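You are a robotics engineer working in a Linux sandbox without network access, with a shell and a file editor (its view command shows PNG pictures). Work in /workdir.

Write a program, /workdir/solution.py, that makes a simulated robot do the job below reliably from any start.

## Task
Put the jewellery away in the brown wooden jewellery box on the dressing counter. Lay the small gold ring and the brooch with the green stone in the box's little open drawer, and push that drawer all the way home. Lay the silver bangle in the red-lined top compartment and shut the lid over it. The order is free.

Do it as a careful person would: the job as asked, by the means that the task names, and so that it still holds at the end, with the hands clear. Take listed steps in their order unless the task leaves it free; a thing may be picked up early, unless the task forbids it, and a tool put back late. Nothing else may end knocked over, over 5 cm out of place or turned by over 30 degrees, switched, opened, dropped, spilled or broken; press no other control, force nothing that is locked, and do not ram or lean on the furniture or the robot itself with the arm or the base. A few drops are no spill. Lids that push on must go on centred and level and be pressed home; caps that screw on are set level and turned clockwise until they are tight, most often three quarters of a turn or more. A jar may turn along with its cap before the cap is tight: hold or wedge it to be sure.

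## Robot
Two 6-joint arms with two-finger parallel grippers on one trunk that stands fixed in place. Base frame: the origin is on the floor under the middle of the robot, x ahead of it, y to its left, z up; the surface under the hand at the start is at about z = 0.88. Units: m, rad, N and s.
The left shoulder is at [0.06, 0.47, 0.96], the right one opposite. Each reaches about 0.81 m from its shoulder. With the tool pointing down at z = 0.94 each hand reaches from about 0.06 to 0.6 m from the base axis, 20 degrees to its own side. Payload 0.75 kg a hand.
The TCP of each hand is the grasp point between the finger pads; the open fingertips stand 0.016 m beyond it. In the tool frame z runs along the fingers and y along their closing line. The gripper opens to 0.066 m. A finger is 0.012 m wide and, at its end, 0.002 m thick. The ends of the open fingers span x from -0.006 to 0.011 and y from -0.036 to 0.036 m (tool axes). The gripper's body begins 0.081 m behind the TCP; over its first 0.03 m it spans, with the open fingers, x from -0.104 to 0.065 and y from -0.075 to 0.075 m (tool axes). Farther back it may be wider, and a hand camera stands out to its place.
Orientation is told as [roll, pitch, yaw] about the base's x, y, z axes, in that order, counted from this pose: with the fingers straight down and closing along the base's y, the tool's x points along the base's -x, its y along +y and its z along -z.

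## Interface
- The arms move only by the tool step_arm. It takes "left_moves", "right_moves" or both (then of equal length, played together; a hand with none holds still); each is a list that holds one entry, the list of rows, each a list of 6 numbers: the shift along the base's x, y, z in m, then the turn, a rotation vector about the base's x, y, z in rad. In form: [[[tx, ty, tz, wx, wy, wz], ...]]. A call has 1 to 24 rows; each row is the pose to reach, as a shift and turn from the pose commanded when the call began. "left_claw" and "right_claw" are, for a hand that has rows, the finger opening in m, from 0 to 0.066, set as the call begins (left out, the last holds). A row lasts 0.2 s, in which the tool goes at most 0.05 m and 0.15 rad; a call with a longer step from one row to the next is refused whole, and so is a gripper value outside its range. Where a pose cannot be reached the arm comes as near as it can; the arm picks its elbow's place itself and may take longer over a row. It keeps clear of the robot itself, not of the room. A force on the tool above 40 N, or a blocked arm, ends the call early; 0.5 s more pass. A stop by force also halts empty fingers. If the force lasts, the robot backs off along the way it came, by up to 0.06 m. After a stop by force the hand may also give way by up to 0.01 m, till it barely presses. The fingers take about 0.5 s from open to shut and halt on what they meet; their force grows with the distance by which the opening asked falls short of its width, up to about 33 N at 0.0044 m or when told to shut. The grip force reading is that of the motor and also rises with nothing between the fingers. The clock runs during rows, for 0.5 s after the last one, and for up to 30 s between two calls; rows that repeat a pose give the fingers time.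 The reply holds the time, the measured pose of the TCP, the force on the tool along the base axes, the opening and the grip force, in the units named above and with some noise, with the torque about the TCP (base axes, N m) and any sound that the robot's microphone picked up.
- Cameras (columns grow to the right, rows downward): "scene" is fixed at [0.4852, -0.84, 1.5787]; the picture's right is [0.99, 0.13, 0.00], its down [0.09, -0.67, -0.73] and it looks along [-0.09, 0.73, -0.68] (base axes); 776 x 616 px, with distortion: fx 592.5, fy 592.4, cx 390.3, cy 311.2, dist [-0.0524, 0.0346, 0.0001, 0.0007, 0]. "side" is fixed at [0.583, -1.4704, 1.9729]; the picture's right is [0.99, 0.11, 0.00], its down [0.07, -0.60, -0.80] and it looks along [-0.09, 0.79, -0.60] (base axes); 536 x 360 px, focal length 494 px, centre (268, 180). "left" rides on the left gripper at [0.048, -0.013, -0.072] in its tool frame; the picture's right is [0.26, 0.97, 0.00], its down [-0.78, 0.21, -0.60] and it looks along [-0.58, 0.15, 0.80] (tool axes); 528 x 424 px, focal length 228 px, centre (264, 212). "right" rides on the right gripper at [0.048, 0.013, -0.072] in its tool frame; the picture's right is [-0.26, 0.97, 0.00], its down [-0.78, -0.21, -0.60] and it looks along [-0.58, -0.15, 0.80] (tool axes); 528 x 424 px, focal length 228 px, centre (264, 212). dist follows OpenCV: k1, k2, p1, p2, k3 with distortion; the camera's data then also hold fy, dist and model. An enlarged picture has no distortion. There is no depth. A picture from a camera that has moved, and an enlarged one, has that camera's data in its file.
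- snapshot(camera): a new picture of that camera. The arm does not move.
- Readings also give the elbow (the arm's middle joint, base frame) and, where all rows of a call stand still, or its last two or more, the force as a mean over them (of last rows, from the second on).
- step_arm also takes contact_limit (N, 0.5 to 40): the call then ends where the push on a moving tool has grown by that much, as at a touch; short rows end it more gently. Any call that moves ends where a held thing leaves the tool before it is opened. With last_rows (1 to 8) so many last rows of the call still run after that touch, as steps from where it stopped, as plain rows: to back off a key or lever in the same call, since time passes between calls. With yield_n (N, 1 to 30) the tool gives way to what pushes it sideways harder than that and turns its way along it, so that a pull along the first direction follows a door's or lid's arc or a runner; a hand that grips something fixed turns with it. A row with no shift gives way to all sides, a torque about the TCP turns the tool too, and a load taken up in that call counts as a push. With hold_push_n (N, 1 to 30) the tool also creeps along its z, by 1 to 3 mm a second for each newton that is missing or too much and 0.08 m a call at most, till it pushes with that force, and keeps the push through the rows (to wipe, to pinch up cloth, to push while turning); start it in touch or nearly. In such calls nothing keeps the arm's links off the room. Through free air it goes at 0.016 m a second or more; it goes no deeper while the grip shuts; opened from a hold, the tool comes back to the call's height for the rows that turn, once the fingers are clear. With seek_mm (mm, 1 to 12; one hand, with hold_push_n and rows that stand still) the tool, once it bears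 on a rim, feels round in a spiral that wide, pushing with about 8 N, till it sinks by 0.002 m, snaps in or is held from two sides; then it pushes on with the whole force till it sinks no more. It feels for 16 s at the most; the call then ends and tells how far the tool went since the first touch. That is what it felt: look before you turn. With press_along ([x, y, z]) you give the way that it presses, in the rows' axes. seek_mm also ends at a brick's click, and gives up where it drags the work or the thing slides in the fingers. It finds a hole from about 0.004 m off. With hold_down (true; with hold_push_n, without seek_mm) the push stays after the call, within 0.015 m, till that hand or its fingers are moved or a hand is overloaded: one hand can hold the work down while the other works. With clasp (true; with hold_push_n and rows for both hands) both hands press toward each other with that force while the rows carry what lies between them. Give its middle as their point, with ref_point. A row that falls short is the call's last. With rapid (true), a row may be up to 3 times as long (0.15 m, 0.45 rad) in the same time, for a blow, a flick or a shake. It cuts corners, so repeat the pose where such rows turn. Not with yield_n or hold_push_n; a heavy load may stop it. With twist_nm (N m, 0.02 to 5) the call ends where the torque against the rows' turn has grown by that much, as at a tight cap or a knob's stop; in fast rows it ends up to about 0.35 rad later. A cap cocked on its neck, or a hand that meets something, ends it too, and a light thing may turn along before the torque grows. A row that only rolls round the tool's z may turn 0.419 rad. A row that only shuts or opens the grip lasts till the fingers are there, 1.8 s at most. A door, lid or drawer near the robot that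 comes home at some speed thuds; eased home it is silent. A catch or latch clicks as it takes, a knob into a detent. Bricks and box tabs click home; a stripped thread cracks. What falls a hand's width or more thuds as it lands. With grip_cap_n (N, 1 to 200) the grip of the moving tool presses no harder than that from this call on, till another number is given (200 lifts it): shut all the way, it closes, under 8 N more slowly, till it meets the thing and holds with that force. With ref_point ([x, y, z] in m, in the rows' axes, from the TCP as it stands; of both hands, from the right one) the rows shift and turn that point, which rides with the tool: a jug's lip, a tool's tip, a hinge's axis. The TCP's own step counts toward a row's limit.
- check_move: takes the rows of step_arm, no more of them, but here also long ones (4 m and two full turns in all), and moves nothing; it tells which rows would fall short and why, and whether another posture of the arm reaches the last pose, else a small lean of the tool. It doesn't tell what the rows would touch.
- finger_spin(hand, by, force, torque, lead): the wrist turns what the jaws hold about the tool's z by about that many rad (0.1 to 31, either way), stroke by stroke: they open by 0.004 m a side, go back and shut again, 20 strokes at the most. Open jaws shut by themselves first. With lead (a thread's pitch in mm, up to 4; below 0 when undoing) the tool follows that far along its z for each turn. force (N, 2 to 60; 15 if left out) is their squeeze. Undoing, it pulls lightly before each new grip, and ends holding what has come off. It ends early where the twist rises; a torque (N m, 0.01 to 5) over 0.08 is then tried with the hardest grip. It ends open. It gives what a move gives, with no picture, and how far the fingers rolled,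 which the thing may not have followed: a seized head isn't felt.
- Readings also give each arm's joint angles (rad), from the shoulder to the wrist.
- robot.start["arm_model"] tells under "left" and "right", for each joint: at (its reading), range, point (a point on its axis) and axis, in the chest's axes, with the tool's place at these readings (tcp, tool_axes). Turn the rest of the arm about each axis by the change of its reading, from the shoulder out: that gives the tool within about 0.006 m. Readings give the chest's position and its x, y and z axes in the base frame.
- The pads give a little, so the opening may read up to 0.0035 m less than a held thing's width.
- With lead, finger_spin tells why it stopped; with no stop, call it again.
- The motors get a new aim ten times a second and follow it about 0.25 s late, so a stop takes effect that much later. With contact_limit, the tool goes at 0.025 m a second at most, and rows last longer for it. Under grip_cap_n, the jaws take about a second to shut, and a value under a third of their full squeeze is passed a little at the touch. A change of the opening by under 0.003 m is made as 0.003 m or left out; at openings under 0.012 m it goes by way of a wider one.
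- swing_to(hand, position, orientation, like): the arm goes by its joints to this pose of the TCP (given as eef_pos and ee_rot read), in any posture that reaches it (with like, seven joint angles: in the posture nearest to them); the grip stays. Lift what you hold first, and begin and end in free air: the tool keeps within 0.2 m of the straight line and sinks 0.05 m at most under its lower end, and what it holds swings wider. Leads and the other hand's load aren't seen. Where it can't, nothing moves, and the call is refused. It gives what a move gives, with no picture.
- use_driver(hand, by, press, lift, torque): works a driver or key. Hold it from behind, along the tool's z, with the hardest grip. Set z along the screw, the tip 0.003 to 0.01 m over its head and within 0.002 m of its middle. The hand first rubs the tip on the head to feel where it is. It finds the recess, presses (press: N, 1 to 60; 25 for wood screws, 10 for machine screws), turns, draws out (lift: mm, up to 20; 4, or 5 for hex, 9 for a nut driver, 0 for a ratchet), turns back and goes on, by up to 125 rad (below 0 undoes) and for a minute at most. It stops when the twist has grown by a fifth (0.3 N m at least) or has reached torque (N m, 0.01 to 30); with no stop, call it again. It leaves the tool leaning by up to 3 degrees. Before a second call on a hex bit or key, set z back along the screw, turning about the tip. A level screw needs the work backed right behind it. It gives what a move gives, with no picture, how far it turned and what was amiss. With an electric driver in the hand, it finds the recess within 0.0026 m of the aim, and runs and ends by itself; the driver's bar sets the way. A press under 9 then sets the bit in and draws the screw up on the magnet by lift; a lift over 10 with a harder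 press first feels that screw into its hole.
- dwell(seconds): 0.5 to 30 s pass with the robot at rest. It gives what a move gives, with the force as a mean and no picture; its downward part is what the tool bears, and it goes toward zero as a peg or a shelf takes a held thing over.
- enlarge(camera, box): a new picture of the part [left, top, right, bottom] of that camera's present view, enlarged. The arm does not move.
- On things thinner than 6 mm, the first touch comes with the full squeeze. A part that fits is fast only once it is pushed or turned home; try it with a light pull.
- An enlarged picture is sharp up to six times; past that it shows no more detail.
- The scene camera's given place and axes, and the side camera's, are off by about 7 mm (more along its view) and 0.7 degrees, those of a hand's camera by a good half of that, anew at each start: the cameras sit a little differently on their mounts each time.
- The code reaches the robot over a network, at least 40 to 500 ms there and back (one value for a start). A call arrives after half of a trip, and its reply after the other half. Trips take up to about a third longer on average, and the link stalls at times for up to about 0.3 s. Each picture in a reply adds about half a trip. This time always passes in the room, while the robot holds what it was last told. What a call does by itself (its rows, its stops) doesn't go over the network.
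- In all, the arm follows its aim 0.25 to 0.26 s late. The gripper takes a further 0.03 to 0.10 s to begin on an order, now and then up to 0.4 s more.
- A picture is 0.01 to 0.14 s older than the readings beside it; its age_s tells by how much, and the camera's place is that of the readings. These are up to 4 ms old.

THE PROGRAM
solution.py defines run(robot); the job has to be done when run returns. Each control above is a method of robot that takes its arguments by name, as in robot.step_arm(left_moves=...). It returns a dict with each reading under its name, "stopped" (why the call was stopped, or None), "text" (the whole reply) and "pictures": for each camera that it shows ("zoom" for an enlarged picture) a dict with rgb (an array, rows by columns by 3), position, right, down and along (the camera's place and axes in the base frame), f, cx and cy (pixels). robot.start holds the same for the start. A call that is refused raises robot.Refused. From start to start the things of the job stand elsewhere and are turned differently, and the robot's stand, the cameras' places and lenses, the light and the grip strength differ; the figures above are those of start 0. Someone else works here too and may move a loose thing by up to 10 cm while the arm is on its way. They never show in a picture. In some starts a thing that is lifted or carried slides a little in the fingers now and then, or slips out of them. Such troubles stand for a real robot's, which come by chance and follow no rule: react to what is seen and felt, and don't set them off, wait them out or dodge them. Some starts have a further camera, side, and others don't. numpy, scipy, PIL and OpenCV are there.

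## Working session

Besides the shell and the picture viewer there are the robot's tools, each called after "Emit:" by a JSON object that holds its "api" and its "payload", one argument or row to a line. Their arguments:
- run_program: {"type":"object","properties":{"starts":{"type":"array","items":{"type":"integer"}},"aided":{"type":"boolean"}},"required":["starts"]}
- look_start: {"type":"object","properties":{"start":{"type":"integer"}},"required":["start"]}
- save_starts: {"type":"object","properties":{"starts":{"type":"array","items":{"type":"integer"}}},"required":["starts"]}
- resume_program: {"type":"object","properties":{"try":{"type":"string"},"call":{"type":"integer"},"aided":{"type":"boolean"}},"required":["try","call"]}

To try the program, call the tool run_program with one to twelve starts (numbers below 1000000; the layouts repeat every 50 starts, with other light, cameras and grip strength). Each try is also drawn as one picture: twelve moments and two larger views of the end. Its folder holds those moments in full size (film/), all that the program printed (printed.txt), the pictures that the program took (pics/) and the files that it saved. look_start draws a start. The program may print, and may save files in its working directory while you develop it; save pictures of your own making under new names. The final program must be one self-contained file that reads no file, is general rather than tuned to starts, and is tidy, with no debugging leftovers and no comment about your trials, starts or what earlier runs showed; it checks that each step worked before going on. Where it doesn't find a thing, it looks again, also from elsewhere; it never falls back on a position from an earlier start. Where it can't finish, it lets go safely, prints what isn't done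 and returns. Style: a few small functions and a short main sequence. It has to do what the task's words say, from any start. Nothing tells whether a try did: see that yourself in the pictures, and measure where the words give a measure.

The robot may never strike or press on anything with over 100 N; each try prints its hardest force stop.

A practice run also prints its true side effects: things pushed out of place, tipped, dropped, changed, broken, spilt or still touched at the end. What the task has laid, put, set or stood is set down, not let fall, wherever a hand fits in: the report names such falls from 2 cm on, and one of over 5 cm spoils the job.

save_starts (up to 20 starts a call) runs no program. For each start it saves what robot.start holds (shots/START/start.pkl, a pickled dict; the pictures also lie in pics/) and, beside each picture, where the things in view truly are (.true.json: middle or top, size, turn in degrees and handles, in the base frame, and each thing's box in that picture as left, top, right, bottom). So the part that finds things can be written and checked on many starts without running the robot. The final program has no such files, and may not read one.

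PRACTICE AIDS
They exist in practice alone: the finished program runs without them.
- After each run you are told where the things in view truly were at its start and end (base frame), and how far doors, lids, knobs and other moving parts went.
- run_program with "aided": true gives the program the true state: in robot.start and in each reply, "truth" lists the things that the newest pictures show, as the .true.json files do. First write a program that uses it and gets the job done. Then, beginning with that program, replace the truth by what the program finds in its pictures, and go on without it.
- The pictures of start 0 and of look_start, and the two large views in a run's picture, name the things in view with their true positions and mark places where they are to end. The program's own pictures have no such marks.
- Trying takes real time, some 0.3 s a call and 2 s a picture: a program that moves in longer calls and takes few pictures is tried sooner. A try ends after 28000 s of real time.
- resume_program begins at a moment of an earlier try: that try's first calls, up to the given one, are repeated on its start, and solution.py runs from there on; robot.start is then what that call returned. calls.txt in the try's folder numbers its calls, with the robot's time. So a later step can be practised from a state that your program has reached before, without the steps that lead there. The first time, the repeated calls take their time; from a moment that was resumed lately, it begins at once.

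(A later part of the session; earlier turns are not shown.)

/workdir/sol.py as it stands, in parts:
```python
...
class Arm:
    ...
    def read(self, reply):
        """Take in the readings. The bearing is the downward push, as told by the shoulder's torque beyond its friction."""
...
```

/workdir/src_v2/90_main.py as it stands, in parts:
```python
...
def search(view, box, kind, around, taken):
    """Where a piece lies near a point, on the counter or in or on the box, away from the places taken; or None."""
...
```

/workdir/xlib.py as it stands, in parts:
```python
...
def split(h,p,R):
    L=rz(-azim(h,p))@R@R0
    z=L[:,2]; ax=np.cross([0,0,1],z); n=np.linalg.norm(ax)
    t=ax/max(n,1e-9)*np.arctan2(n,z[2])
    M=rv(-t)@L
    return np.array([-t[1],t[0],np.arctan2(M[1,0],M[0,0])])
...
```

View /workdir/v/s45.png

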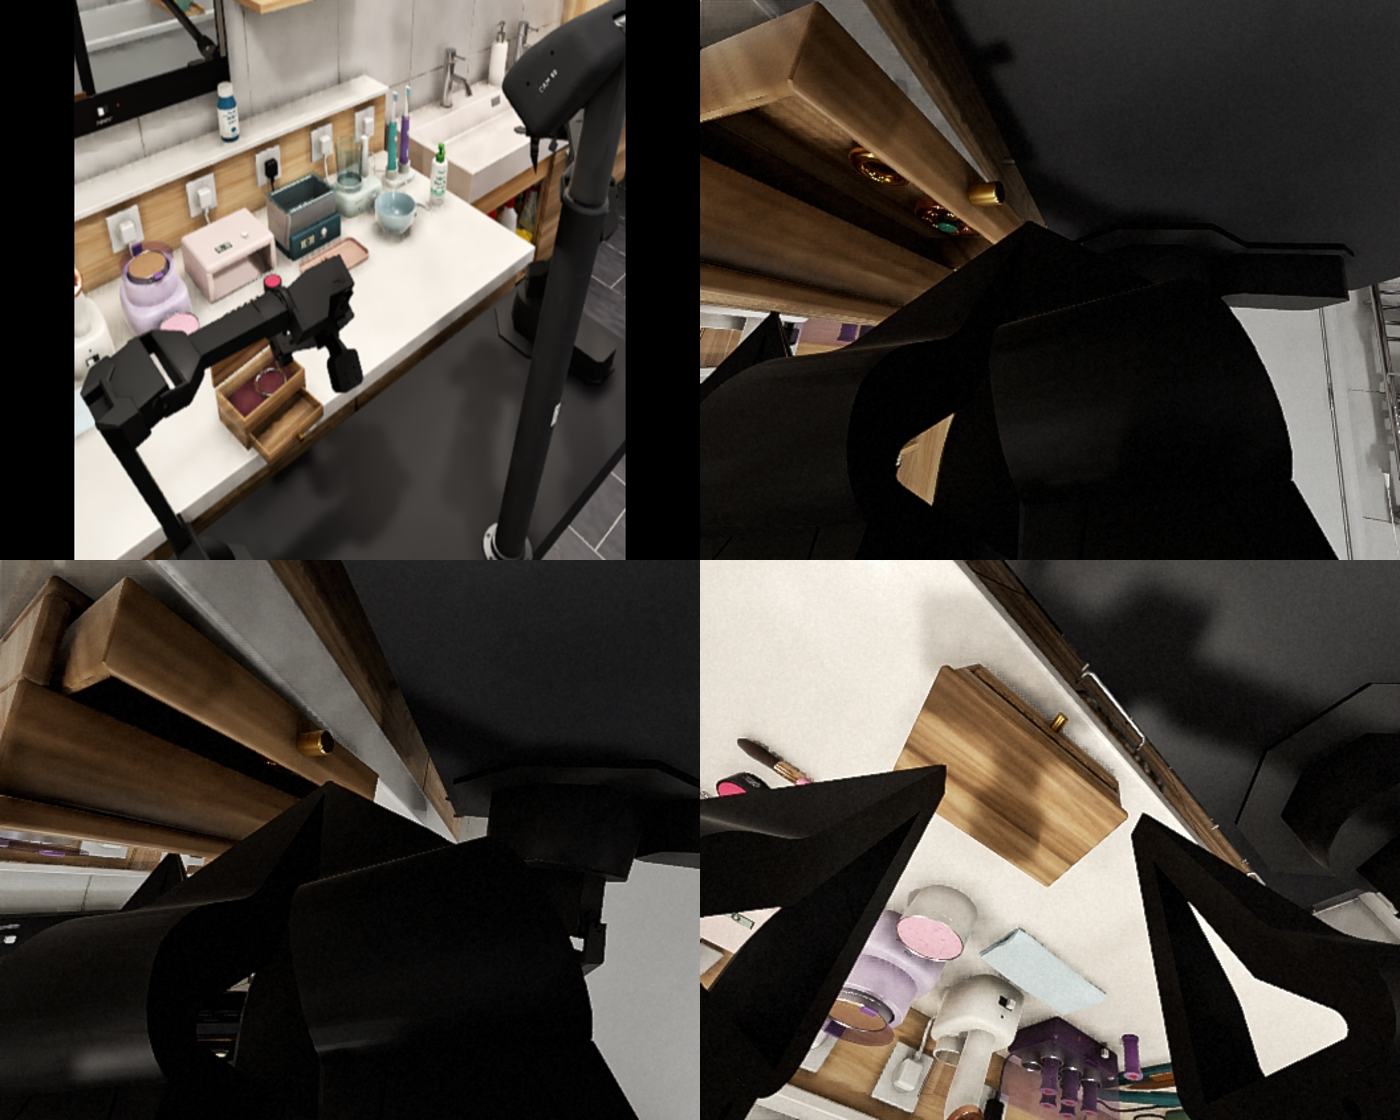

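```bash
cd /workdir; cp devsol.py solution.py; python - <<'E'
import glob,re
rows=[]
for f in sorted(glob.glob('runs/03[2-5]_*/trace.txt')):
    L=open(f).read().split('\n')
    for i,l in enumerate(L):
        if ' knob ' in l:
            sb=[x for x in L[:i] if 'see_box' in x][-1]
            pr=[x for x in L[:i] if 'pressed' in x]
            m=re.search(r'knob (\S+) fit (\S+) cam (.*)',l)
            print(f.split('/')[1],'knob',m[1],'fit',m[2],'cam',m[3],'true',sb.split()[-2],'pressed',pr[-1].split()[-1] if pr else None)
E
cat t35.py; cat dev.py
```

```text
032_start101 knob -0.7 fit 0.0 cam [139.1   3.6 268.8] true 0.0 pressed 5.2
032_start152 knob -1.0 fit 0.0 cam [125.2 -12.5 270.6] true 0.0 pressed None
032_start204 knob -0.8 fit 0.0 cam [127.7   5.8 275.5] true 0.0 pressed 0.0
032_start256 knob -0.4 fit 0.0 cam [134.2  24.3 270.9] true 0.0 pressed 5.7
032_start307 knob -0.2 fit 0.1 cam [107.7   6.7 279.1] true 0.0 pressed 3.5
032_start359 knob -1.0 fit 0.0 cam [124.9 -23.9 269.3] true 0.0 pressed None
032_start410 knob -0.1 fit 0.3 cam [131.4 -21.1 274. ] true 0.0 pressed 4.1
032_start462 knob -0.2 fit 0.4 cam [122.3  22.1 275.8] true 0.0 pressed 5.3
032_start514 knob -0.4 fit 0.0 cam [134.6  23.1 272.1] true 0.0 pressed 1.5
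032_start566 knob -1.0 fit 0.0 cam [128.7  16.5 271.1] true 0.0 pressed 5.8
032_start617 knob -0.1 fit 0.0 cam [120.5   5.  275.6] true 0.0 pressed 2.5
032_start669 knob -0.5 fit 0.2 cam [ 94.5  -4.4 281.2] true 0.0 pressed 7.3
033_start1015 knob -1.0 fit 0.0 cam [129.7  19.8 274.5] true 0.0 pressed 2.3
033_start1120 knob -1.5 fit 0.0 cam [125.3  -3.1 278.5] true 0.0 pressed None
033_start1171 knob -0.6 fit 0.0 cam [131.7 -10.6 274.3] true 0.0 pressed 2.8
033_start1222 knob -0.2 fit 0.0 cam [ 95.6   7.7 282. ] true 0.0 pressed 5.3
033_start1273 knob -1.1 fit 0.0 cam [131.1   5.6 272. ] true 0.0 pressed 4.8
033_start700 knob 0.3 fit 0.0 cam [122.2  -5.  276. ] true 0.0 pressed 0.4
033_start753 knob -0.8 fit 0.0 cam [129.3 -13.4 270.9] true 0.0 pressed 1.8
033_start805 knob -0.0 fit 0.5 cam [ 99.1 -46.9 277.6] true 0.0 pressed 7.7
033_start858 knob -0.4 fit 0.0 cam [136.  -5. 268.] true 0.0 pressed 3.2
033_start911 knob -0.4 fit 0.0 cam [119.9  24.1 273.8] true 0.0 pressed 4.1
033_start963 knob -0.6 fit 0.0 cam [118.1   3.7 276.5] true 0.0 pressed 4.0
034_start1068 knob -1.1 fit 0.0 cam [115.8  -5.4 279. ] true 0.0 pressed 1.9
034_start1324 knob -0.7 fit 0.0 cam [136.1 -19.9 268.1] true 0.0 pressed 3.9
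034_start1375 knob 0.4 fit 0.3 cam [103.7 -23.4 277.6] true 0.0 pressed -0.3
034_start1426 knob -0.9 fit 0.0 cam [132.4   7.8 269.6] true 0.0 pressed 1.5
034_start1477 knob -0.8 fit 0.0 cam [131.  -23.6 269.2] true 0.0 pressed 1.3
034_start1528 knob 0.6 fit 0.7 cam [105.9   4.4 280.1] true 0.0 pressed 5.5
034_start1579 knob -0.6 fit 0.0 cam [132.4   3.3 274.1] true 0.0 pressed 1.5
034_start1630 knob -0.5 fit 0.0 cam [126.2  16.5 273.7] true 0.0 pressed -0.8
034_start1681 knob 5.9 fit 6.1 cam [100.6   1.9 281.4] true 0.0065 pressed -2.9
034_start1681 knob 5.7 fit 5.7 cam [100.4   1.3 281.1] true 0.0065 pressed -2.9
034_start1681 knob -0.9 fit 0.1 cam [103.1  -3.1 280.5] true 0.0 pressed 6.8
034_start1732 knob -1.0 fit 0.0 cam [ 97.6  19.3 280. ] true 0.0 pressed 2.2
034_start1783 knob -1.1 fit 0.0 cam [132.8  17.  272.7] true 0.0 pressed 1.5
034_start858 knob -0.7 fit 0.0 cam [138.7  -5.2 270.3] true 0.0 pressed 4.0
035_start1834 knob -0.4 fit 0.0 cam [107.9 -18.5 277.3] true 0.0 pressed 4.6
035_start1885 knob 0.5 fit 0.0 cam [110.8 -35.7 274.9] true 0.0002 pressed 6.5
035_start1936 knob -0.1 fit 0.9 cam [121.7  31.2 278. ] true 0.0 pressed 3.8
035_start1987 knob -0.0 fit 0.0 cam [ 96.6  -9.6 281. ] true 0.0 pressed 2.8
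035_start2038 knob -0.5 fit 0.0 cam [128.6   5.  275.1] true 0.0 pressed 0.4
035_start2089 knob -0.7 fit 0.0 cam [138.6 -36.1 264.7] true 0.0 pressed 4.4
035_start2118 knob -0.8 fit 0.0 cam [117.7  -7.3 278.9] true 0.0 pressed 3.6
035_start2158 knob -0.6 fit 0.1 cam [134.8  -7.  270.4] true 0.0 pressed 4.1
035_start2201 knob -0.6 fit 0.0 cam [135.9   0.8 272.3] true 0.0 pressed 2.3
035_start2270 knob -2.0 fit 0.0 cam [129.5  -9.7 272.3] true 0.0 pressed 6.1
035_start2315 knob -1.3 fit 0.0 cam [130.3  19.2 272.6] true 0.0 pressed 3.2
035_start2379 knob -0.9 fit 0.0 cam [135.1   3.3 273.4] true 0.0 pressed 4.4
import re,glob,sys,numpy as np
for f in sorted(sum((glob.glob(f'runs/{r}_start*/trace.txt') for r in sys.argv[1:]),[])):
    L=open(f).read().split('\n');i=0
    while i<len(L):
        if re.search(r'DRAWER \w+ 0 ',L[i]):
            j=i+1;rows=[];yaw=None;on=False
            while j<len(L) and not re.search('pressed|TROUBLE',L[j]):
                m=re.search(r'see_box.* yaw (\S+)',L[j])
                if m: yaw=np.radians(float(m.group(1)))
                m=re.search(r'mv \w (\d+) tip \[(.*?)\] e \[(.*?)\] F \[(.*?)\]',L[j])
                if m and yaw is not None:
                    on=on or m.group(1)=='5'
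                    w=np.array([np.cos(yaw),np.sin(yaw),0]);e=np.array(m.group(3).split(),float);F=np.array(m.group(4).split(),float)
                    if on: rows.append('%.0f/%.0f'%(e@w,F@w))
                j+=1
            t=[re.search(r' (\S+) \S+$',l).group(1) for l in L[j:] if re.search('see_box|survey',l)][:1]
            print(f[5:-10],' '.join(rows),'|',L[j][10:28].strip(),t)
            i=j
        i+=1
"""development harness: logs every call so a run can be replayed offline"""
import pickle,zlib,time,numpy as np
class Logged:
    def __init__(s,robot):
        s._r=robot;s.start=robot.start;s.Refused=robot.Refused;s._k=0;s._f=open('calls.pkl','wb');s.n=0;s.last=robot.start;s.truth={}
        s._put('start',{},robot.start)
    def _put(s,name,kw,o):
        if s._f.tell()>30e6: s._k+=1;s._f=open('calls.pkl%d'%s._k,'wb')
        pickle.dump((name,kw,o),s._f);s._f.flush()
        if isinstance(o,dict):
            if 'clock' in o: s.last=o
            for t in o.get('truth') or []:
                s.truth[t['name']]=t
                if t['name']=='jewel box': s.truth['jewellery box']=dict(centre=t.get('centre') or t['top'],yaw=t['yaw'])
    def __getattr__(s,name):
        f=getattr(s._r,name)
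        def call(**kw):
            try:o=f(**kw)
            except s.Refused as e:
                s._put(name,kw,str(e));raise
            s.n+=1;s._put(name,kw,o);return o
        return call
def calls(run):
    import os
    out=[];k=0
    while os.path.exists(p:=f'/workdir/runs/{run}/calls.pkl{k or ""}'):
        f=open(p,'rb');k+=1
        while True:
            try:out.append(pickle.load(f))
            except EOFError:break
    return out
class End(BaseException):pass
class Replay:
    class Refused(Exception):pass
    def __init__(s,run):
        s.c=calls(run);s.start=s.c[0][2];s.n=0;s.last=s.start;s.truth={t['name']:t for t in s.start.get('truth') or []}
    def __getattr__(s,name):
        def call(**kw):
            s.n+=1
            if s.n>=len(s.c) or s.c[s.n][0]!=name: raise End(f'{s.n} {name}')
            o=s.c[s.n][2]
            if isinstance(o,str): raise s.Refused(o)
            if 'clock' in o: s.last=o
            for t in o.get('truth') or []: s.truth[t['name']]=t
            return o
        return call
```

Emit:
{"api": "run_program", "payload": {
  "starts": [45,47,95,145],
  "aided": true
}}

```text
start 45: the program ran to its end; ended at 447 s after 303 calls; force stops 0; side effects: none; picture: runs/037_start45/film.png
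truly, at the start (base frame, m): ring middle [0.525, -0.145, 0.887], turned 180.0 degrees; jewel box drawer top [0.211, 0.205, 0.891], turned -83.0 degrees; brooch middle [0.502, -0.107, 0.887], turned -160.0 degrees; jewellery box drawer middle [0.21, 0.205, 0.895], slid to 0.06 (shut 0.0, open 0.06); bangle middle [0.51, -0.21, 0.888], turned -180.0 degrees; jewel box top [0.274, 0.213, 0.919], turned -83.0 degrees; jewellery box lid middle [0.321, 0.219, 1.0], turned to 85.0 degrees (shut 0.0, open 85.0); toothpaste pump pump middle [0.515, -0.577, 1.027], slid to -0.0 (shut 0.0, open 0.012); jewellery box middle [0.274, 0.213, 0.914], turned -83.0 degrees; toothpaste pump middle [0.52, -0.58, 0.943], turned -120.0 degrees; rinse bowl middle [0.518, -0.395, 0.91], turned -180.0 degrees; wax pot middle [0.515, 0.28, 0.908], turned -90.0 degrees; night guard middle [0.532, -0.505, 0.885], turned -100.0 degrees; brush head middle [0.681, -0.535, 1.083], turned -90.0 degrees; wax warmer dial middle [0.572, 0.28, 0.91], turned to 0.0 degrees (shut 0.0, open 120.0); teal toothbrush button middle [0.669, -0.536, 1.005], slid to -0.0 (shut 0.0, open 0.003)
truly, at the end (base frame, m): ring middle [0.26, 0.191, 0.894], turned 161.0 degrees; brooch middle [0.255, 0.24, 0.894], turned -159.0 degrees; jewellery box drawer middle [0.267, 0.212, 0.895], slid to 0.0024 (shut 0.0, open 0.06); jewel box top [0.274, 0.213, 0.919], turned -83.0 degrees; jewellery box lid middle [0.271, 0.212, 0.953], turned to -0.0 degrees (shut 0.0, open 85.0); toothpaste pump pump middle [0.515, -0.577, 1.027], slid to -0.0 (shut 0.0, open 0.012); toothpaste pump middle [0.52, -0.58, 0.943], turned -120.0 degrees; heated roller middle [0.52, 0.71, 0.91], turned -180.0 degrees; night guard middle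 [0.532, -0.505, 0.885], turned -100.0 degrees; face cloth middle [0.514, 0.47, 0.886], its own corners [[0.561, 0.571, 0.883], [0.56, 0.57, 0.889], [0.552, 0.373, 0.889], [0.558, 0.372, 0.883]], 54% lying open; jewellery box middle [0.274, 0.213, 0.914], turned -83.0 degrees; rinse bowl middle [0.518, -0.395, 0.91], turned -180.0 degrees
truly, parts that move: jewellery box drawer slides from 0 (shut) to 60 (open) mm: 60 at the start, 2.4 to 60 on the way, 2.4 at the end; jewellery box lid turns from 0 (shut) to 85 (open) degrees: 85 at the start, -0 to 85 on the way, -0 at the end; toothpaste pump pump slides from 0 (shut) to 12 (open) mm: -0 at the start, -0 to -0 on the way, -0 at the end; wax warmer dial turns from 0 (shut) to 120 (open) degrees: 0 at the start, 0 to 0 on the way, 0 at the end; teal toothbrush button slides from 0 (shut) to 3 (open) mm: -0 at the start, -0 to -0 on the way, -0 at the end; wax warmer lid turns from 0 (shut) to 105 (open) degrees: -0 at the start, -0 to -0 on the way, -0 at the end; ultrasonic start button slides from 0 (shut) to 3 (open) mm: -0 at the start, -0 to -0 on the way, -0 at the end; ultrasonic cleaner lid turns from 0 (shut) to 105 (open) degrees: -0 at the start, -0 to -0 on the way, -0 at the end
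Trouble: the ring is not where it was.
The jewellery is put away.

start 47: the program ran to its end; ended at 561 s after 341 calls; force stops 0; side effects: none; picture: runs/037_start47/film.png
truly, at the start (base frame, m): ring middle [0.525, -0.395, 0.887], turned 180.0 degrees; jewel box drawer top [0.377, 0.022, 0.891], turned 137.0 degrees; brooch middle [0.502, -0.357, 0.887], turned -160.0 degrees; jewellery box drawer middle [0.377, 0.023, 0.895], slid to 0.06 (shut 0.0, open 0.06); bangle middle [0.51, -0.46, 0.888], turned 180.0 degrees; jewel box top [0.333, -0.024, 0.919], turned 137.0 degrees; jewellery box lid middle [0.3, -0.059, 1.0], turned to 85.0 degrees (shut 0.0, open 85.0); jewellery box middle [0.333, -0.024, 0.914], turned 137.0 degrees; heated roller middle [0.52, 0.46, 0.91], turned 180.0 degrees; gel brush middle [0.472, -0.18, 0.888], turned -178.0 degrees; nail tip card middle [0.518, -0.14, 0.885], turned -90.0 degrees; nail gel pot middle [0.54, -0.235, 0.891], turned 180.0 degrees; heated roller middle [0.623, 0.467, 0.95], turned 180.0 degrees; straightener arm middle [0.585, 0.59, 0.926], turned to -0.0 degrees (shut 0.0, open 8.0); heated roller middle [0.623, 0.415, 0.95], turned 180.0 degrees; heated roller middle [0.623, 0.363, 0.95], turned 180.0 degrees
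truly, at the end (base frame, m): ring middle [0.359, -0.029, 0.894], turned -13.0 degrees; jewel box drawer top [0.337, -0.023, 0.891], turned 137.0 degrees; brooch middle [0.322, 0.002, 0.894], turned 118.0 degrees; jewellery box drawer middle [0.338, -0.023, 0.895], slid to 0.0 (shut 0.0, open 0.06); bangle middle [0.329, -0.028, 0.923], turned -77.0 degrees; jewel box top [0.335, -0.026, 0.919], turned 137.0 degrees; jewellery box lid middle [0.337, -0.024, 0.953], turned to -0.0 degrees (shut 0.0, open 85.0); rinse bowl middle [0.518, -0.645, 0.91], turned 180.0 degrees; heated roller middle [0.52, 0.46, 0.91], turned 180.0 degrees; hair dryer filter grille middle [0.51, 0.762, 0.924], turned to -0.0 degrees (shut 0.0, open 110.0); toothpaste pump pump middle [0.515, -0.827, 1.027], slid to -0.0 (shut 0.0, open 0.012); trinket dish middle [0.509, -0.429, 0.887], turned -92.0 degrees
truly, parts that move: jewellery box drawer slides from 0 (shut) to 60 (open) mm: 60 at the start, -0 to 60 on the way, 0 at the end; jewellery box lid turns from 0 (shut) to 85 (open) degrees: 85 at the start, -0 to 85 on the way, -0 at the end; straightener arm turns from 0 (shut) to 8 (open) degrees: -0 at the start, -0 to -0 on the way, -0 at the end; heated roller set lid turns from 0 (shut) to 95 (open) degrees: -0 at the start, -0 to -0 on the way, -0 at the end; hair dryer filter grille turns from 0 (shut) to 110 (open) degrees: -0 at the start, -0 to -0 on the way, -0 at the end; toothpaste pump pump slides from 0 (shut) to 12 (open) mm: -0 at the start, -0 to -0 on the way, -0 at the end; nail lamp button slides from 0 (shut) to 3 (open) mm: -0 at the start, -0 to -0 on the way, -0 at the end; ultrasonic cleaner lid turns from 0 (shut) to 105 (open) degrees: -0 at the start,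 -0 to -0 on the way, -0 at the end
Trouble: the left arm was stopped: stopped in row 4 (left hand): the held thing left the tool; the commanded pose is now the measured one.
Trouble: the left arm was stopped: stopped in row 13 (left hand): the held thing left the tool; the commanded pose is now the measured one.
The jewellery is put away.

start 95: the program ran to its end; ended at 1046 s after 563 calls; force stops 0; side effects: none; picture: runs/037_start95/film.png
truly, at the start (base frame, m): ring middle [0.525, -0.145, 0.887], turned 180.0 degrees; jewel box drawer top [0.211, 0.205, 0.891], turned -83.0 degrees; brooch middle [0.502, -0.107, 0.887], turned -160.0 degrees; jewellery box drawer middle [0.21, 0.205, 0.895], slid to 0.06 (shut 0.0, open 0.06); bangle middle [0.51, -0.21, 0.888], turned -180.0 degrees; jewel box top [0.274, 0.213, 0.919], turned -83.0 degrees; jewellery box lid middle [0.321, 0.219, 1.0], turned to 85.0 degrees (shut 0.0, open 85.0); jewellery box middle [0.274, 0.213, 0.914], turned -83.0 degrees; toothpaste pump pump middle [0.515, -0.577, 1.027], slid to -0.0 (shut 0.0, open 0.012); wax pot middle [0.515, 0.28, 0.908], turned -90.0 degrees; toothpaste pump middle [0.52, -0.58, 0.943], turned -120.0 degrees; rinse bowl middle [0.518, -0.395, 0.91], turned -180.0 degrees; night guard middle [0.532, -0.505, 0.885], turned -100.0 degrees; wax warmer dial middle [0.572, 0.28, 0.91], turned to 0.0 degrees (shut 0.0, open 120.0); face cloth middle [0.514, 0.47, 0.886], its own corners [[0.561, 0.571, 0.883], [0.56, 0.57, 0.889], [0.552, 0.373, 0.889], [0.558, 0.372, 0.883]], 54% lying open; nail tip card middle [0.518, 0.11, 0.885], turned -90.0 degrees
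truly, at the end (base frame, m): ring middle [0.262, 0.186, 0.894], turned -144.0 degrees; jewel box drawer top [0.27, 0.208, 0.891], turned -83.0 degrees; brooch middle [0.257, 0.235, 0.894], turned -84.0 degrees; jewellery box drawer middle [0.269, 0.208, 0.895], slid to 0.003 (shut 0.0, open 0.06); bangle middle [0.281, 0.183, 0.923], turned -157.0 degrees; jewel box top [0.277, 0.209, 0.919], turned -83.0 degrees; jewellery box lid middle [0.274, 0.209, 0.953], turned to -0.0 degrees (shut 0.0, open 85.0); toothpaste pump pump middle [0.515, -0.577, 1.027], slid to -0.0 (shut 0.0, open 0.012); toothpaste pump middle [0.52, -0.58, 0.943], turned -120.0 degrees; heated roller middle [0.52, 0.71, 0.91], turned -180.0 degrees; face cloth middle [0.514, 0.47, 0.886], its own corners [[0.561, 0.571, 0.883], [0.56, 0.57, 0.889], [0.552, 0.373, 0.889], [0.558, 0.372, 0.883]], 54% lying open; night guard middle [0.532, -0.505, 0.885], turned -100.0 degrees; jewellery box middle [0.277, 0.209, 0.914], turned -83.0 degrees
truly, parts that move: jewellery box drawer slides from 0 (shut) to 60 (open) mm: 60 at the start, 3 to 60 on the way, 3 at the end; jewellery box lid turns from 0 (shut) to 85 (open) degrees: 85 at the start, -0 to 85 on the way, -0 at the end; toothpaste pump pump slides from 0 (shut) to 12 (open) mm: -0 at the start, -0 to -0 on the way, -0 at the end; wax warmer dial turns from 0 (shut) to 120 (open) degrees: 0 at the start, 0 to 0 on the way, 0 at the end; wax warmer lid turns from 0 (shut) to 105 (open) degrees: -0 at the start, -0 to -0 on the way, -0 at the end; ultrasonic start button slides from 0 (shut) to 3 (open) mm: -0 at the start, -0 to -0 on the way, -0 at the end; ultrasonic cleaner lid turns from 0 (shut) to 105 (open) degrees: -0 at the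 start, -0 to -0 on the way, -0 at the end; nail lamp button slides from 0 (shut) to 3 (open) mm: -0 at the start, -0 to -0 on the way, -0 at the end
Trouble: the drawer or the lid is not home.
Trouble: the drawer or the lid is not home.
Trouble: the drawer or the lid is not home.
Trouble: the drawer or the lid is not home.
Trouble: the drawer or the lid is not home.
Trouble: the drawer or the lid is not home.
Trouble: the drawer or the lid is not home.
Trouble: the drawer or the lid is not home.
Not done: shut the drawer.

start 145: the program ran to its end; ended at 447 s after 276 calls; force stops 0; side effects: none; picture: runs/037_start145/film.png
truly, at the start (base frame, m): ring middle [0.525, -0.145, 0.887], turned 180.0 degrees; jewel box drawer top [0.211, 0.205, 0.891], turned -83.0 degrees; brooch middle [0.502, -0.107, 0.887], turned -160.0 degrees; jewellery box drawer middle [0.21, 0.205, 0.895], slid to 0.06 (shut 0.0, open 0.06); bangle middle [0.51, -0.21, 0.888], turned -180.0 degrees; jewel box top [0.274, 0.213, 0.919], turned -83.0 degrees; jewellery box lid middle [0.321, 0.219, 1.0], turned to 85.0 degrees (shut 0.0, open 85.0); jewellery box middle [0.274, 0.213, 0.914], turned -83.0 degrees; toothpaste pump pump middle [0.515, -0.577, 1.027], slid to -0.0 (shut 0.0, open 0.012); toothpaste pump middle [0.52, -0.58, 0.943], turned -120.0 degrees; rinse bowl middle [0.518, -0.395, 0.91], turned -180.0 degrees; wax pot middle [0.515, 0.28, 0.908], turned -90.0 degrees; night guard middle [0.532, -0.505, 0.885], turned -100.0 degrees; gel brush middle [0.472, 0.07, 0.888], turned -178.0 degrees; nail tip card middle [0.518, 0.11, 0.885], turned -90.0 degrees; wax warmer dial middle [0.572, 0.28, 0.91], turned to 0.0 degrees (shut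 0.0, open 120.0)
truly, at the end (base frame, m): ring middle [0.256, 0.222, 0.894], turned -171.0 degrees; jewel box drawer top [0.268, 0.212, 0.891], turned -83.0 degrees; brooch middle [0.263, 0.175, 0.894], turned 174.0 degrees; jewellery box drawer middle [0.267, 0.212, 0.895], slid to 0.0025 (shut 0.0, open 0.06); bangle middle [0.278, 0.189, 0.923], turned -141.0 degrees; jewel box top [0.274, 0.213, 0.919], turned -83.0 degrees; jewellery box lid middle [0.271, 0.213, 0.953], turned to -0.0 degrees (shut 0.0, open 85.0); toothpaste pump pump middle [0.515, -0.577, 1.027], slid to -0.0 (shut 0.0, open 0.012); toothpaste pump middle [0.52, -0.58, 0.943], turned -120.0 degrees; night guard middle [0.532, -0.505, 0.885], turned -100.0 degrees; face cloth middle [0.514, 0.47, 0.886], its own corners [[0.561, 0.571, 0.883], [0.56, 0.57, 0.889], [0.552, 0.373, 0.889], [0.558, 0.372, 0.883]], 54% lying open; jewellery box middle [0.274, 0.213, 0.914], turned -83.0 degrees; rinse bowl middle [0.518, -0.395, 0.91], turned -180.0 degrees
truly, parts that move: jewellery box drawer slides from 0 (shut) to 60 (open) mm: 60 at the start, 2.5 to 60 on the way, 2.5 at the end; jewellery box lid turns from 0 (shut) to 85 (open) degrees: 85 at the start, -0 to 85 on the way, -0 at the end; toothpaste pump pump slides from 0 (shut) to 12 (open) mm: -0 at the start, -0 to -0 on the way, -0 at the end; wax warmer dial turns from 0 (shut) to 120 (open) degrees: 0 at the start, 0 to 0 on the way, 0 at the end; wax warmer lid turns from 0 (shut) to 105 (open) degrees: -0 at the start, -0 to -0 on the way, -0 at the end; ultrasonic start button slides from 0 (shut) to 3 (open) mm: -0 at the start, -0 to -0 on the way, -0 at the end; ultrasonic cleaner lid turns from 0 (shut) to 105 (open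) degrees: -0 at the start, -0 to -0 on the way, -0 at the end; nail lamp button slides from 0 (shut) to 3 (open) mm: -0 at the start, -0 to -0 on the way, -0 at the end
The jewellery is put away.
```

```bash
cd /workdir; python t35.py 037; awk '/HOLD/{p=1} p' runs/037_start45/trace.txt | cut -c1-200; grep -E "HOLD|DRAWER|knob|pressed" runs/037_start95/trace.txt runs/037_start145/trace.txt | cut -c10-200
```

```text
037_start145 5/7 5/7 5/8 5/8 4/8 4/8 2/3 4/7 4/7 5/8 4/5 | pressed 6.5 ['0.0025']
037_start45 10/6 10/7 10/8 10/8 9/9 9/8 10/9 9/10 10/9 11/9 9/9 9/-1 11/7 12/9 | pressed 4.2 ['0.0024']
037_start47 7/4 7/2 8/3 8/4 8/4 7/3 7/3 6/3 6/3 7/4 7/3 7/4 8/4 | pressed 6.5 ['0.0']
037_start95 10/10 11/8 11/9 10/11 10/10 9/10 10/2 12/1 11/9 13/8 14/11 14/9 13/10 13/10 | pressed 2.6 ['0.0043']
037_start95 -0/5 0/0 -0/1 0/4 2/6 4/-2 6/0 8/2 | pressed -4.0 ['0.0039']
037_start95 0/5 0/3 1/-4 1/2 2/4 3/7 6/8 | pressed -3.5 ['0.0038']
037_start95 -0/5 -1/6 -1/6 0/6 2/7 3/3 5/8 | pressed -3.4 ['0.0037']
037_start95 -1/4 0/7 0/4 0/2 1/1 3/4 5/5 | pressed -3.0 ['0.0035']
037_start95 -0/6 0/-1 -0/-4 0/1 1/4 3/6 5/9 | pressed -3.2 ['0.0033']
037_start95 -2/3 -0/5 1/5 1/5 1/-3 3/0 5/-0 7/5 | pressed -2.7 ['0.0033']
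037_start95 -1/4 1/5 1/6 -0/6 1/5 3/-2 5/3 | pressed -3.2 ['0.003']
257 369.4 HOLD left [ 0.   0.  77.5] (yaw 45 roll 0 pitch 0)
258 375.6     grip 0.0 14.0
259 378.4     mv l 36 tip [284.4 207.1 991.1] e [ 2.5  0.8 -1.4] F [-8.  9. -4.] bear -17.1 bend 1.61
260 379.4     mv l 1 tip [282.3 207.5 970.4] e [ 0.4  1.2 -0.1] F [ 2. -1.  7.] bear -7.3 bend 1.67
261 380.2     mv l 1 tip [282.1 205.6 966.4] e [ 0.2 -0.7 -1.1] F [ 3. -3.  6.] bear -8.3 bend 1.68
262 380.9     mv l 1 tip [281.7 205.6 964.8] e [-0.1 -0.7  0.3] F [ 1. -2.  5.] bear -8.8 bend 1.69
263 381.7     mv l 1 tip [281.4 205.4 961.5] e [-0.5 -0.9 -0. ] F [ 2. -1.  6.] bear -8.1 bend 1.69
264 382.5     mv l 1 tip [281.6 205.2 960. ] e [-0.3 -1.1  1.5] F [ 2. -3. 15.] bear 0.1 bend 1.70
265 383.2     mv l 1 tip [281.9 205.  960. ] e [-0.  -1.3  4.5] F [ 4. -3. 22.] bear 6.6 bend 1.70
266 384.0     mv l 1 tip [281.7 205.  960. ] e [-0.2  0.  -0. ] F [-2.  6.  4.] bear -8.3 bend 1.70
266 384.0   touch off 2.5
267 386.9 DRAWER right 0.025 [63.5  0.  20. ] (yaw 90 roll -15 pitch -37) (yaw 90 roll -15 pitch -37)
268 388.3     grip 0.0 16.3
270 398.6     mv r 63 tip [137.3 161.8 931.1] e [-0.7 -2.  -1.1] F [ -0. -20.  -2.] bear -9.3 bend 1.03
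271 398.6   see_box r [0.97] dtip [-0.3 -0.2 -1.4] [281.9 206.3] yaw 186.9 drawer 60.0 lid 0.0 T [274. 213.] 187.0 0.06 -0.0
272 400.1     mv r 1 tip [142.3 181.6 910.5] e [-1.4  0.3 -0.3] F [ -2. -23.  -1.] bear -8.4 bend 0.93
273 401.1     mv r 1 tip [147.4 194.2 894.7] e [-0.9 -0.4  0.8] F [ -2. -25.  -0.] bear -8.4 bend 0.86
274 403.8     mv r 5 tip [181.1 199.7 892.6] e [-8.9 -0.1 -1.2] F [ -8. -33.   1.] bear -7.3 bend 0.78
275 405.4     mv r 2 tip [173.7 167.2 923.4] e [ 0.9 -1.3 -8.8] F [ 4. 26.  0.] bear -6.7 bend 0.97
275 405.4 DRAWER right 0 [63.5  0.  20. ] (yaw 75 roll -22 pitch -45) (yaw 75 roll -22 pitch -45)
276 406.4     grip 0.0 16.7
277 408.7     mv r 8 tip [163.2 167.7 928. ] e [-0.4 -0.7  0.6] F [  1. -19.   1.] bear -6.7 bend 1.04
278 408.7   see_box r [0.8] dtip [4.6 0.4 3.3] [281.1 206.5] yaw 186.7 drawer 27.4 lid 0.8 T [274. 213.] 187.0 0.0356 -0.0
279 410.2     mv r 1 tip [171.6 185.9 908.4] e [-1.3 -0.1 -0.7] F [ -2. -21.   2.] bear -6.5 bend 0.95
280 411.2     mv r 1 tip [182.6 197.8 894.8] e [-0.1 -1.6  0.1] F [ -2. -23.   3.] bear -6.0 bend 0.87
281 413.1     mv r 5 tip [197.1 203.7 893.6] e [-9.8  1.5 -1.2] F [ -4. -15.   3.] bear -5.0 bend 0.84
282 413.9     mv r 1 tip [198.6 204.3 893.6] e [-10.3   1.8  -1.2] F [ -4. -28.   1.] bear -7.3 bend 0.83
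283 414.6     mv r 1 tip [200.5 204.2 893.4] e [-10.4   1.5  -1.4] F [ -6. -18.   3.] bear -5.8 bend 0.83
284 415.4     mv r 1 tip [202.9 204.5 893.6] e [-10.    1.6  -1.2] F [ -5. -25.   2.] bear -6.3 bend 0.82
285 416.1     mv r 1 tip [205.3 204.8 893.2] e [-9.5  1.6 -1.6] F [ -6. -28.   2.] bear -6.8 bend 0.82
286 416.9     mv r 1 tip [207.6 205.  893.5] e [-9.2  1.6 -1.3] F [ -5. -26.   3.] bear -5.5 bend 0.82
287 417.6     mv r 1 tip [209.  205.3 893.3] e [-9.8  1.6 -1.4] F [ -6. -29.   2.] bear -6.8 bend 0.81
288 418.4     mv r 1 tip [211.5 205.7 893.7] e [-9.3  1.8 -1.1] F [ -7. -27.   2.] bear -6.5 bend 0.81
289 419.2     mv r 1 tip [212.4 206.5 893.5] e [-10.4   2.4  -1.2] F [ -6. -28.   2.] bear -6.7 bend 0.81
290 419.9     mv r 1 tip [213.5 206.8 893.5] e [-11.2   2.5  -1.3] F [ -6. -30.   1.] bear -7.6 bend 0.80
291 420.7     mv r 1 tip [217.1 207.3 893.5] e [-9.6  2.7 -1.3] F [ -6. -30.   0.] bear -8.1 bend 0.79
292 421.4     mv r 1 tip [218.9 207.8 893.3] e [-9.8  2.9 -1.4] F [-2. 28. -1.] bear -5.9 bend 0.80
293 422.2     mv r 1 tip [219.5 207.4 894. ] e [-11.2   2.3  -0.8] F [ -5. -14.  -7.] bear -13.8 bend 0.79
294 422.9     mv r 1 tip [220.6 207.2 894. ] e [-12.1   2.   -0.8] F [ -7. -21.   4.] bear -4.9 bend 0.79
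294 422.9   pressed 4.2
295 424.5     mv r 2 tip [189.  171.9 920.3] e [ 1.4 -0.1 -7.1] F [ 1. 24. -4.] bear -9.2 bend 1.02
297 426.5     mv l 1 tip [281.6 202.5 996.4] e [-0.8 -1.1  1. ] F [ 1.  0. -9.] bear -21.6 bend 1.62
299 437.1     mv r 66 tip [ 167.8 -595.5 1092.7] e [1.  2.  6.3] F [ 5. -4.  7.] bear -23.9 bend 1.84
300 438.3     mv l 36 tip [ 206.8  198.4 1066.5] e [ 2.1 -0.2  2.5] F [ 1. -1. -9.] bear -23.5 bend 1.61
302 439.7   see_box l [1.0, 1.0, 0.15, 0.99, 0.18, 0.76, 0.11, 0.92, 0.12, 0.87, 0.12] dtip [-0.4  0.2  0.5] [281.3 206.4] yaw 186.9 drawer 1.5 lid 0.4 T [274. 213.] 187.0 0.0024 -0.0
302 439.7   knob 1.6 fit 1.5 cam [123.   16.6 278.6]
303 446.8     mv l 36 tip [ 163.   582.8 1093.1] e [ 0.7 -4.3  5.3] F [5. 5. 7.] bear -27.4 bend 1.84
start95/trace.txt:233 341.8 HOLD left [ 0.   0.  77.5] (yaw -45 roll 0 pitch 0)
start95/trace.txt:242 359.2 DRAWER right 0.025 [63.5  0.  20. ] (yaw 75 roll -15 pitch -45) (yaw 75 roll -15 pitch -45)
start95/trace.txt:250 378.4 DRAWER right 0 [63.5  0.  20. ] (yaw 75 roll -22 pitch -45) (yaw 75 roll -22 pitch -45)
start95/trace.txt:269 397.6   pressed 2.6
start95/trace.txt:277 415.0   knob 4.0 fit 3.5 cam [114.9 -21.4 278.8]
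start95/trace.txt:284 436.9   knob 4.0 fit 4.2 cam [ 94.1  -9.9 280.5]
start95/trace.txt:285 444.0 HOLD left [ 0.   0.  77.5] (yaw -45 roll 0 pitch 0)
start95/trace.txt:294 458.4 DRAWER right 0 [63.5  0.  20. ] (yaw 75 roll -22 pitch -45) (yaw 75 roll -22 pitch -45)
start95/trace.txt:308 480.1   pressed -4.0
start95/trace.txt:316 496.5   knob 3.5 fit 3.1 cam [113.9 -19.4 279.6]
start95/trace.txt:323 517.4   knob 3.4 fit 3.7 cam [100.4 -22.6 283.7]
start95/trace.txt:328 541.8 HOLD left [ 0.   0.  77.5] (yaw -45 roll 0 pitch 0)
start95/trace.txt:337 554.6 DRAWER right 0 [63.5  0.  20. ] (yaw 75 roll -22 pitch -45) (yaw 75 roll -22 pitch -45)
start95/trace.txt:350 575.9   pressed -3.5
start95/trace.txt:358 593.0   knob 3.4 fit 2.9 cam [116.4 -20.9 278.4]
start95/trace.txt:365 612.9   knob 3.3 fit 3.6 cam [ 96.2 -11.8 281. ]
start95/trace.txt:366 619.8 HOLD left [ 0.   0.  77.5] (yaw -45 roll 0 pitch 0)
start95/trace.txt:376 635.0 DRAWER right 0 [63.5  0.  20. ] (yaw 75 roll -22 pitch -45) (yaw 75 roll -22 pitch -45)
start95/trace.txt:389 655.7   pressed -3.4
start95/trace.txt:397 673.0   knob 3.2 fit 2.9 cam [114.8 -20.4 279.3]
start95/trace.txt:404 695.2   knob 3.4 fit 3.5 cam [101.3 -22.6 284.8]
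start95/trace.txt:409 721.0 HOLD left [ 0.   0.  77.5] (yaw -45 roll 0 pitch 0)
start95/trace.txt:418 734.0 DRAWER right 0 [63.5  0.  20. ] (yaw 75 roll -22 pitch -45) (yaw 75 roll -22 pitch -45)
start95/trace.txt:431 756.2   pressed -3.0
start95/trace.txt:439 773.2   knob 2.9 fit 2.4 cam [116.  -22.6 279.4]
start95/trace.txt:446 795.8   knob 3.0 fit 3.3 cam [ 94.4 -10.9 280.2]
start95/trace.txt:447 803.8 HOLD left [ 0.   0.  77.5] (yaw -45 roll 0 pitch 0)
start95/trace.txt:456 818.2 DRAWER right 0 [63.5  0.  20. ] (yaw 75 roll -22 pitch -45) (yaw 75 roll -22 pitch -45)
start95/trace.txt:469 839.2   pressed -3.2
start95/trace.txt:477 856.2   knob 2.7 fit 2.3 cam [114.9 -19.4 280. ]
start95/trace.txt:484 877.3   knob 2.9 fit 3.1 cam [100.4 -22.2 283.3]
start95/trace.txt:489 903.0 HOLD left [ 0.   0.  77.5] (yaw -45 roll 0 pitch 0)
start95/trace.txt:499 916.8 DRAWER right 0 [63.5  0.  20. ] (yaw 75 roll -22 pitch -45) (yaw 75 roll -22 pitch -45)
start95/trace.txt:513 938.7   pressed -2.7
start95/trace.txt:521 955.5   knob 2.7 fit 2.1 cam [116.2 -20.3 279.1]
start95/trace.txt:528 977.3   knob 2.8 fit 3.1 cam [ 95.8 -10.5 281.2]
start95/trace.txt:529 984.4 HOLD left [ 0.   0.  77.5] (yaw -45 roll 0 pitch 0)
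start95/trace.txt:538 998.7 DRAWER right 0 [63.5  0.  20. ] (yaw 75 roll -22 pitch -45) (yaw 75 roll -22 pitch -45)
start95/trace.txt:551 1019.4   pressed -3.2
start95/trace.txt:559 1036.2   knob 2.7 fit 2.0 cam [116.2 -21.2 279.1]
start145/trace.txt:233 361.8 HOLD left [ 0.   0.  77.5] (yaw -45 roll 0 pitch 0)
start145/trace.txt:243 381.4 DRAWER right 0.025 [63.5  0.  20. ] (yaw 75 roll -15 pitch -45) (yaw 75 roll -15 pitch -45)
start145/trace.txt:251 401.5 DRAWER right 0 [63.5  0.  20. ] (yaw 75 roll -22 pitch -45) (yaw 75 roll -22 pitch -45)
start145/trace.txt:267 421.0   pressed 6.5
start145/trace.txt:275 439.1   knob 2.0 fit 1.2 cam [115.2 -16.5 278.7]
```

```bash
cd /workdir; python t35.py 032 033 034 035 | cut -c1-170
```

```text
032_start101 2/4 1/11 0/11 1/12 1/11 0/10 2/11 1/12 2/12 3/14 5/20 | pressed 5.2 ['0.0']
032_start152 0/19 0/21 1/23 2/23 2/23 2/23 2/23 2/22 3/26 4/26 5/29 | TROUBLE in send th ['0.0']
032_start204 0/-2 1/11 1/10 1/11 1/11 1/10 2/17 4/18 6/24 | pressed 0.0 ['0.0']
032_start256 3/16 2/16 2/17 1/17 1/17 1/17 1/16 2/20 4/23 4/23 5/23 6/25 | pressed 5.7 ['0.0']
032_start307 4/7 2/18 3/18 3/18 4/18 4/19 5/18 5/18 5/18 5/18 7/19 8/20 10/23 | pressed 3.5 ['0.0']
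032_start359 1/22 1/24 1/28 1/27 0/26 1/28 2/33 | TROUBLE in send th ['0.0']
032_start410 4/-6 3/12 2/22 3/18 4/22 4/21 4/17 3/20 4/20 5/23 7/26 8/25 | pressed 4.1 ['0.0']
032_start462 4/-9 4/7 3/16 4/13 4/13 5/13 4/13 5/14 5/11 6/9 6/13 7/15 9/16 11/17 | pressed 5.3 ['0.0']
032_start514 3/18 2/17 3/18 2/18 2/17 2/19 2/17 3/20 5/25 | pressed 1.5 ['0.0']
032_start566 2/18 2/19 1/19 3/19 2/18 2/19 3/19 3/17 2/19 4/23 6/24 6/28 | pressed 5.8 ['0.0']
032_start617 2/17 3/18 1/16 2/15 2/16 1/17 2/17 2/19 4/21 5/26 | pressed 2.5 ['0.0']
032_start669 4/4 3/26 3/27 3/26 2/26 2/28 2/27 2/27 2/26 4/29 5/30 5/30 | pressed 7.3 ['0.0']
033_start1015 3/16 2/14 3/17 3/16 2/17 2/16 1/17 2/17 4/19 6/24 | pressed 2.3 ['0.0']
033_start1120 3/23 3/23 2/23 4/6 3/21 4/24 4/25 3/25 | TROUBLE in send th ['0.0']
033_start1171 2/2 2/16 3/16 3/16 2/16 2/16 2/16 3/16 3/20 5/29 | pressed 2.8 ['0.0']
033_start1222 4/14 4/16 4/15 4/13 3/14 4/14 4/14 4/14 4/14 4/14 5/15 7/16 9/20 | pressed 5.3 ['0.0']
033_start1273 4/5 3/4 5/5 5/6 5/5 5/5 5/4 6/6 6/6 5/6 6/7 7/11 9/13 | pressed 4.8 ['0.0']
033_start700 2/21 1/20 1/21 1/20 1/21 2/21 2/25 4/28 | pressed 0.4 ['0.0']
033_start753 -0/26 -1/26 0/26 -0/25 0/26 0/28 0/28 2/36 | pressed 1.8 ['0.0']
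033_start805 2/-19 2/27 3/27 3/27 2/27 3/27 2/25 3/25 3/26 3/27 4/27 4/28 | pressed 7.7 ['0.0']
033_start858 3/11 3/11 2/11 3/11 2/10 4/11 3/10 2/10 3/14 5/16 7/17 | pressed 3.2 ['0.0']
033_start911 3/4 5/4 6/6 7/6 7/6 6/6 6/6 4/3 6/4 7/5 7/4 8/4 10/7 12/7 | pressed 4.1 ['0.0']
033_start963 2/10 3/10 1/11 3/2 3/5 4/6 2/8 3/11 2/2 4/10 6/12 8/16 | pressed 4.0 ['0.0']
034_start1068 10/6 10/4 11/4 11/4 12/4 12/4 12/5 13/5 8/4 9/2 11/3 12/5 12/8 14/8 | pressed 1.9 ['0.0']
034_start1324 6/6 7/6 6/4 7/5 6/4 6/6 6/6 6/5 7/6 6/5 6/5 8/5 10/6 12/8 | pressed 3.9 ['0.0']
034_start1375 1/22 0/22 0/22 1/23 1/23 1/25 3/28 4/30 | pressed -0.3 ['0.0']
034_start1426 0/10 2/4 4/5 3/5 0/5 -1/3 1/-1 3/3 5/8 7/13 | pressed 1.5 ['0.0']
034_start1477 1/13 -0/13 1/14 -0/13 -0/14 -0/15 1/16 3/14 5/15 | pressed 1.3 ['0.0']
034_start1528 3/15 3/15 4/15 4/15 4/14 4/15 3/15 3/15 4/13 5/15 7/19 7/20 8/21 | pressed 5.5 ['0.0']
034_start1579 1/0 1/15 1/14 2/13 2/15 2/15 2/14 3/21 | pressed 1.5 ['0.0']
034_start1630 1/0 0/14 -0/12 0/15 1/15 1/18 3/24 | pressed -0.8 ['0.0']
034_start1681 2/22 3/2 0/16 -0/24 1/29 | pressed -2.9 ['0.0065']
034_start1681 0/-24 -1/10 -0/23 1/26 2/27 3/28 2/27 3/28 3/30 5/30 5/33 5/33 | pressed 6.8 ['0.0']
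034_start1732 1/-29 0/34 1/33 1/34 1/33 2/32 1/32 2/33 4/38 | pressed 2.2 ['0.0']
034_start1783 -1/19 -0/19 -0/19 -1/19 -0/19 -1/19 0/27 | pressed 1.5 ['0.0']
034_start858 3/9 2/9 2/-3 4/1 4/11 3/11 2/11 3/11 4/11 4/13 6/15 8/17 | pressed 4.0 ['0.0']
035_start1834 5/13 5/11 5/13 6/12 6/12 5/13 5/14 5/14 5/14 4/14 6/11 8/16 9/17 | pressed 4.6 ['0.0']
035_start1885 3/14 3/13 4/14 4/15 3/14 3/16 4/15 3/15 5/15 2/15 3/15 | pressed 6.5 ['0.0002']
035_start1936 4/7 3/15 4/15 4/16 4/15 4/16 4/15 4/15 4/15 4/15 6/18 8/8 | pressed 3.8 ['0.0']
035_start1987 1/20 0/22 1/21 1/21 1/21 1/21 1/23 1/25 3/31 | pressed 2.8 ['0.0']
035_start2038 1/16 0/13 -1/16 1/14 1/16 1/17 2/15 4/24 | pressed 0.4 ['0.0']
035_start2089 3/12 5/12 3/11 4/12 4/12 4/12 5/12 3/12 2/13 4/15 6/18 8/18 10/21 | pressed 4.4 ['0.0']
035_start2118 12/5 11/8 11/7 9/7 11/7 11/8 10/6 9/6 9/7 10/7 10/6 10/7 10/8 12/9 | pressed 3.6 ['0.0']
035_start2158 2/11 2/11 1/11 1/10 1/12 1/11 2/12 -0/12 2/-2 4/0 6/3 | pressed 4.1 ['0.0']
035_start2201 3/12 3/13 3/12 2/12 2/12 1/13 2/12 2/15 4/20 | pressed 2.3 ['0.0']
035_start2270 1/13 2/20 2/21 3/21 3/23 4/22 4/23 3/21 4/23 4/23 4/25 | pressed 6.1 ['0.0']
035_start2315 3/15 2/15 2/16 3/16 4/15 4/15 4/15 2/15 3/19 5/21 7/26 | pressed 3.2 ['0.0']
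035_start2379 3/2 1/15 1/11 2/15 1/15 2/14 2/17 2/16 2/16 4/24 | pressed 4.4 ['0.0']
```

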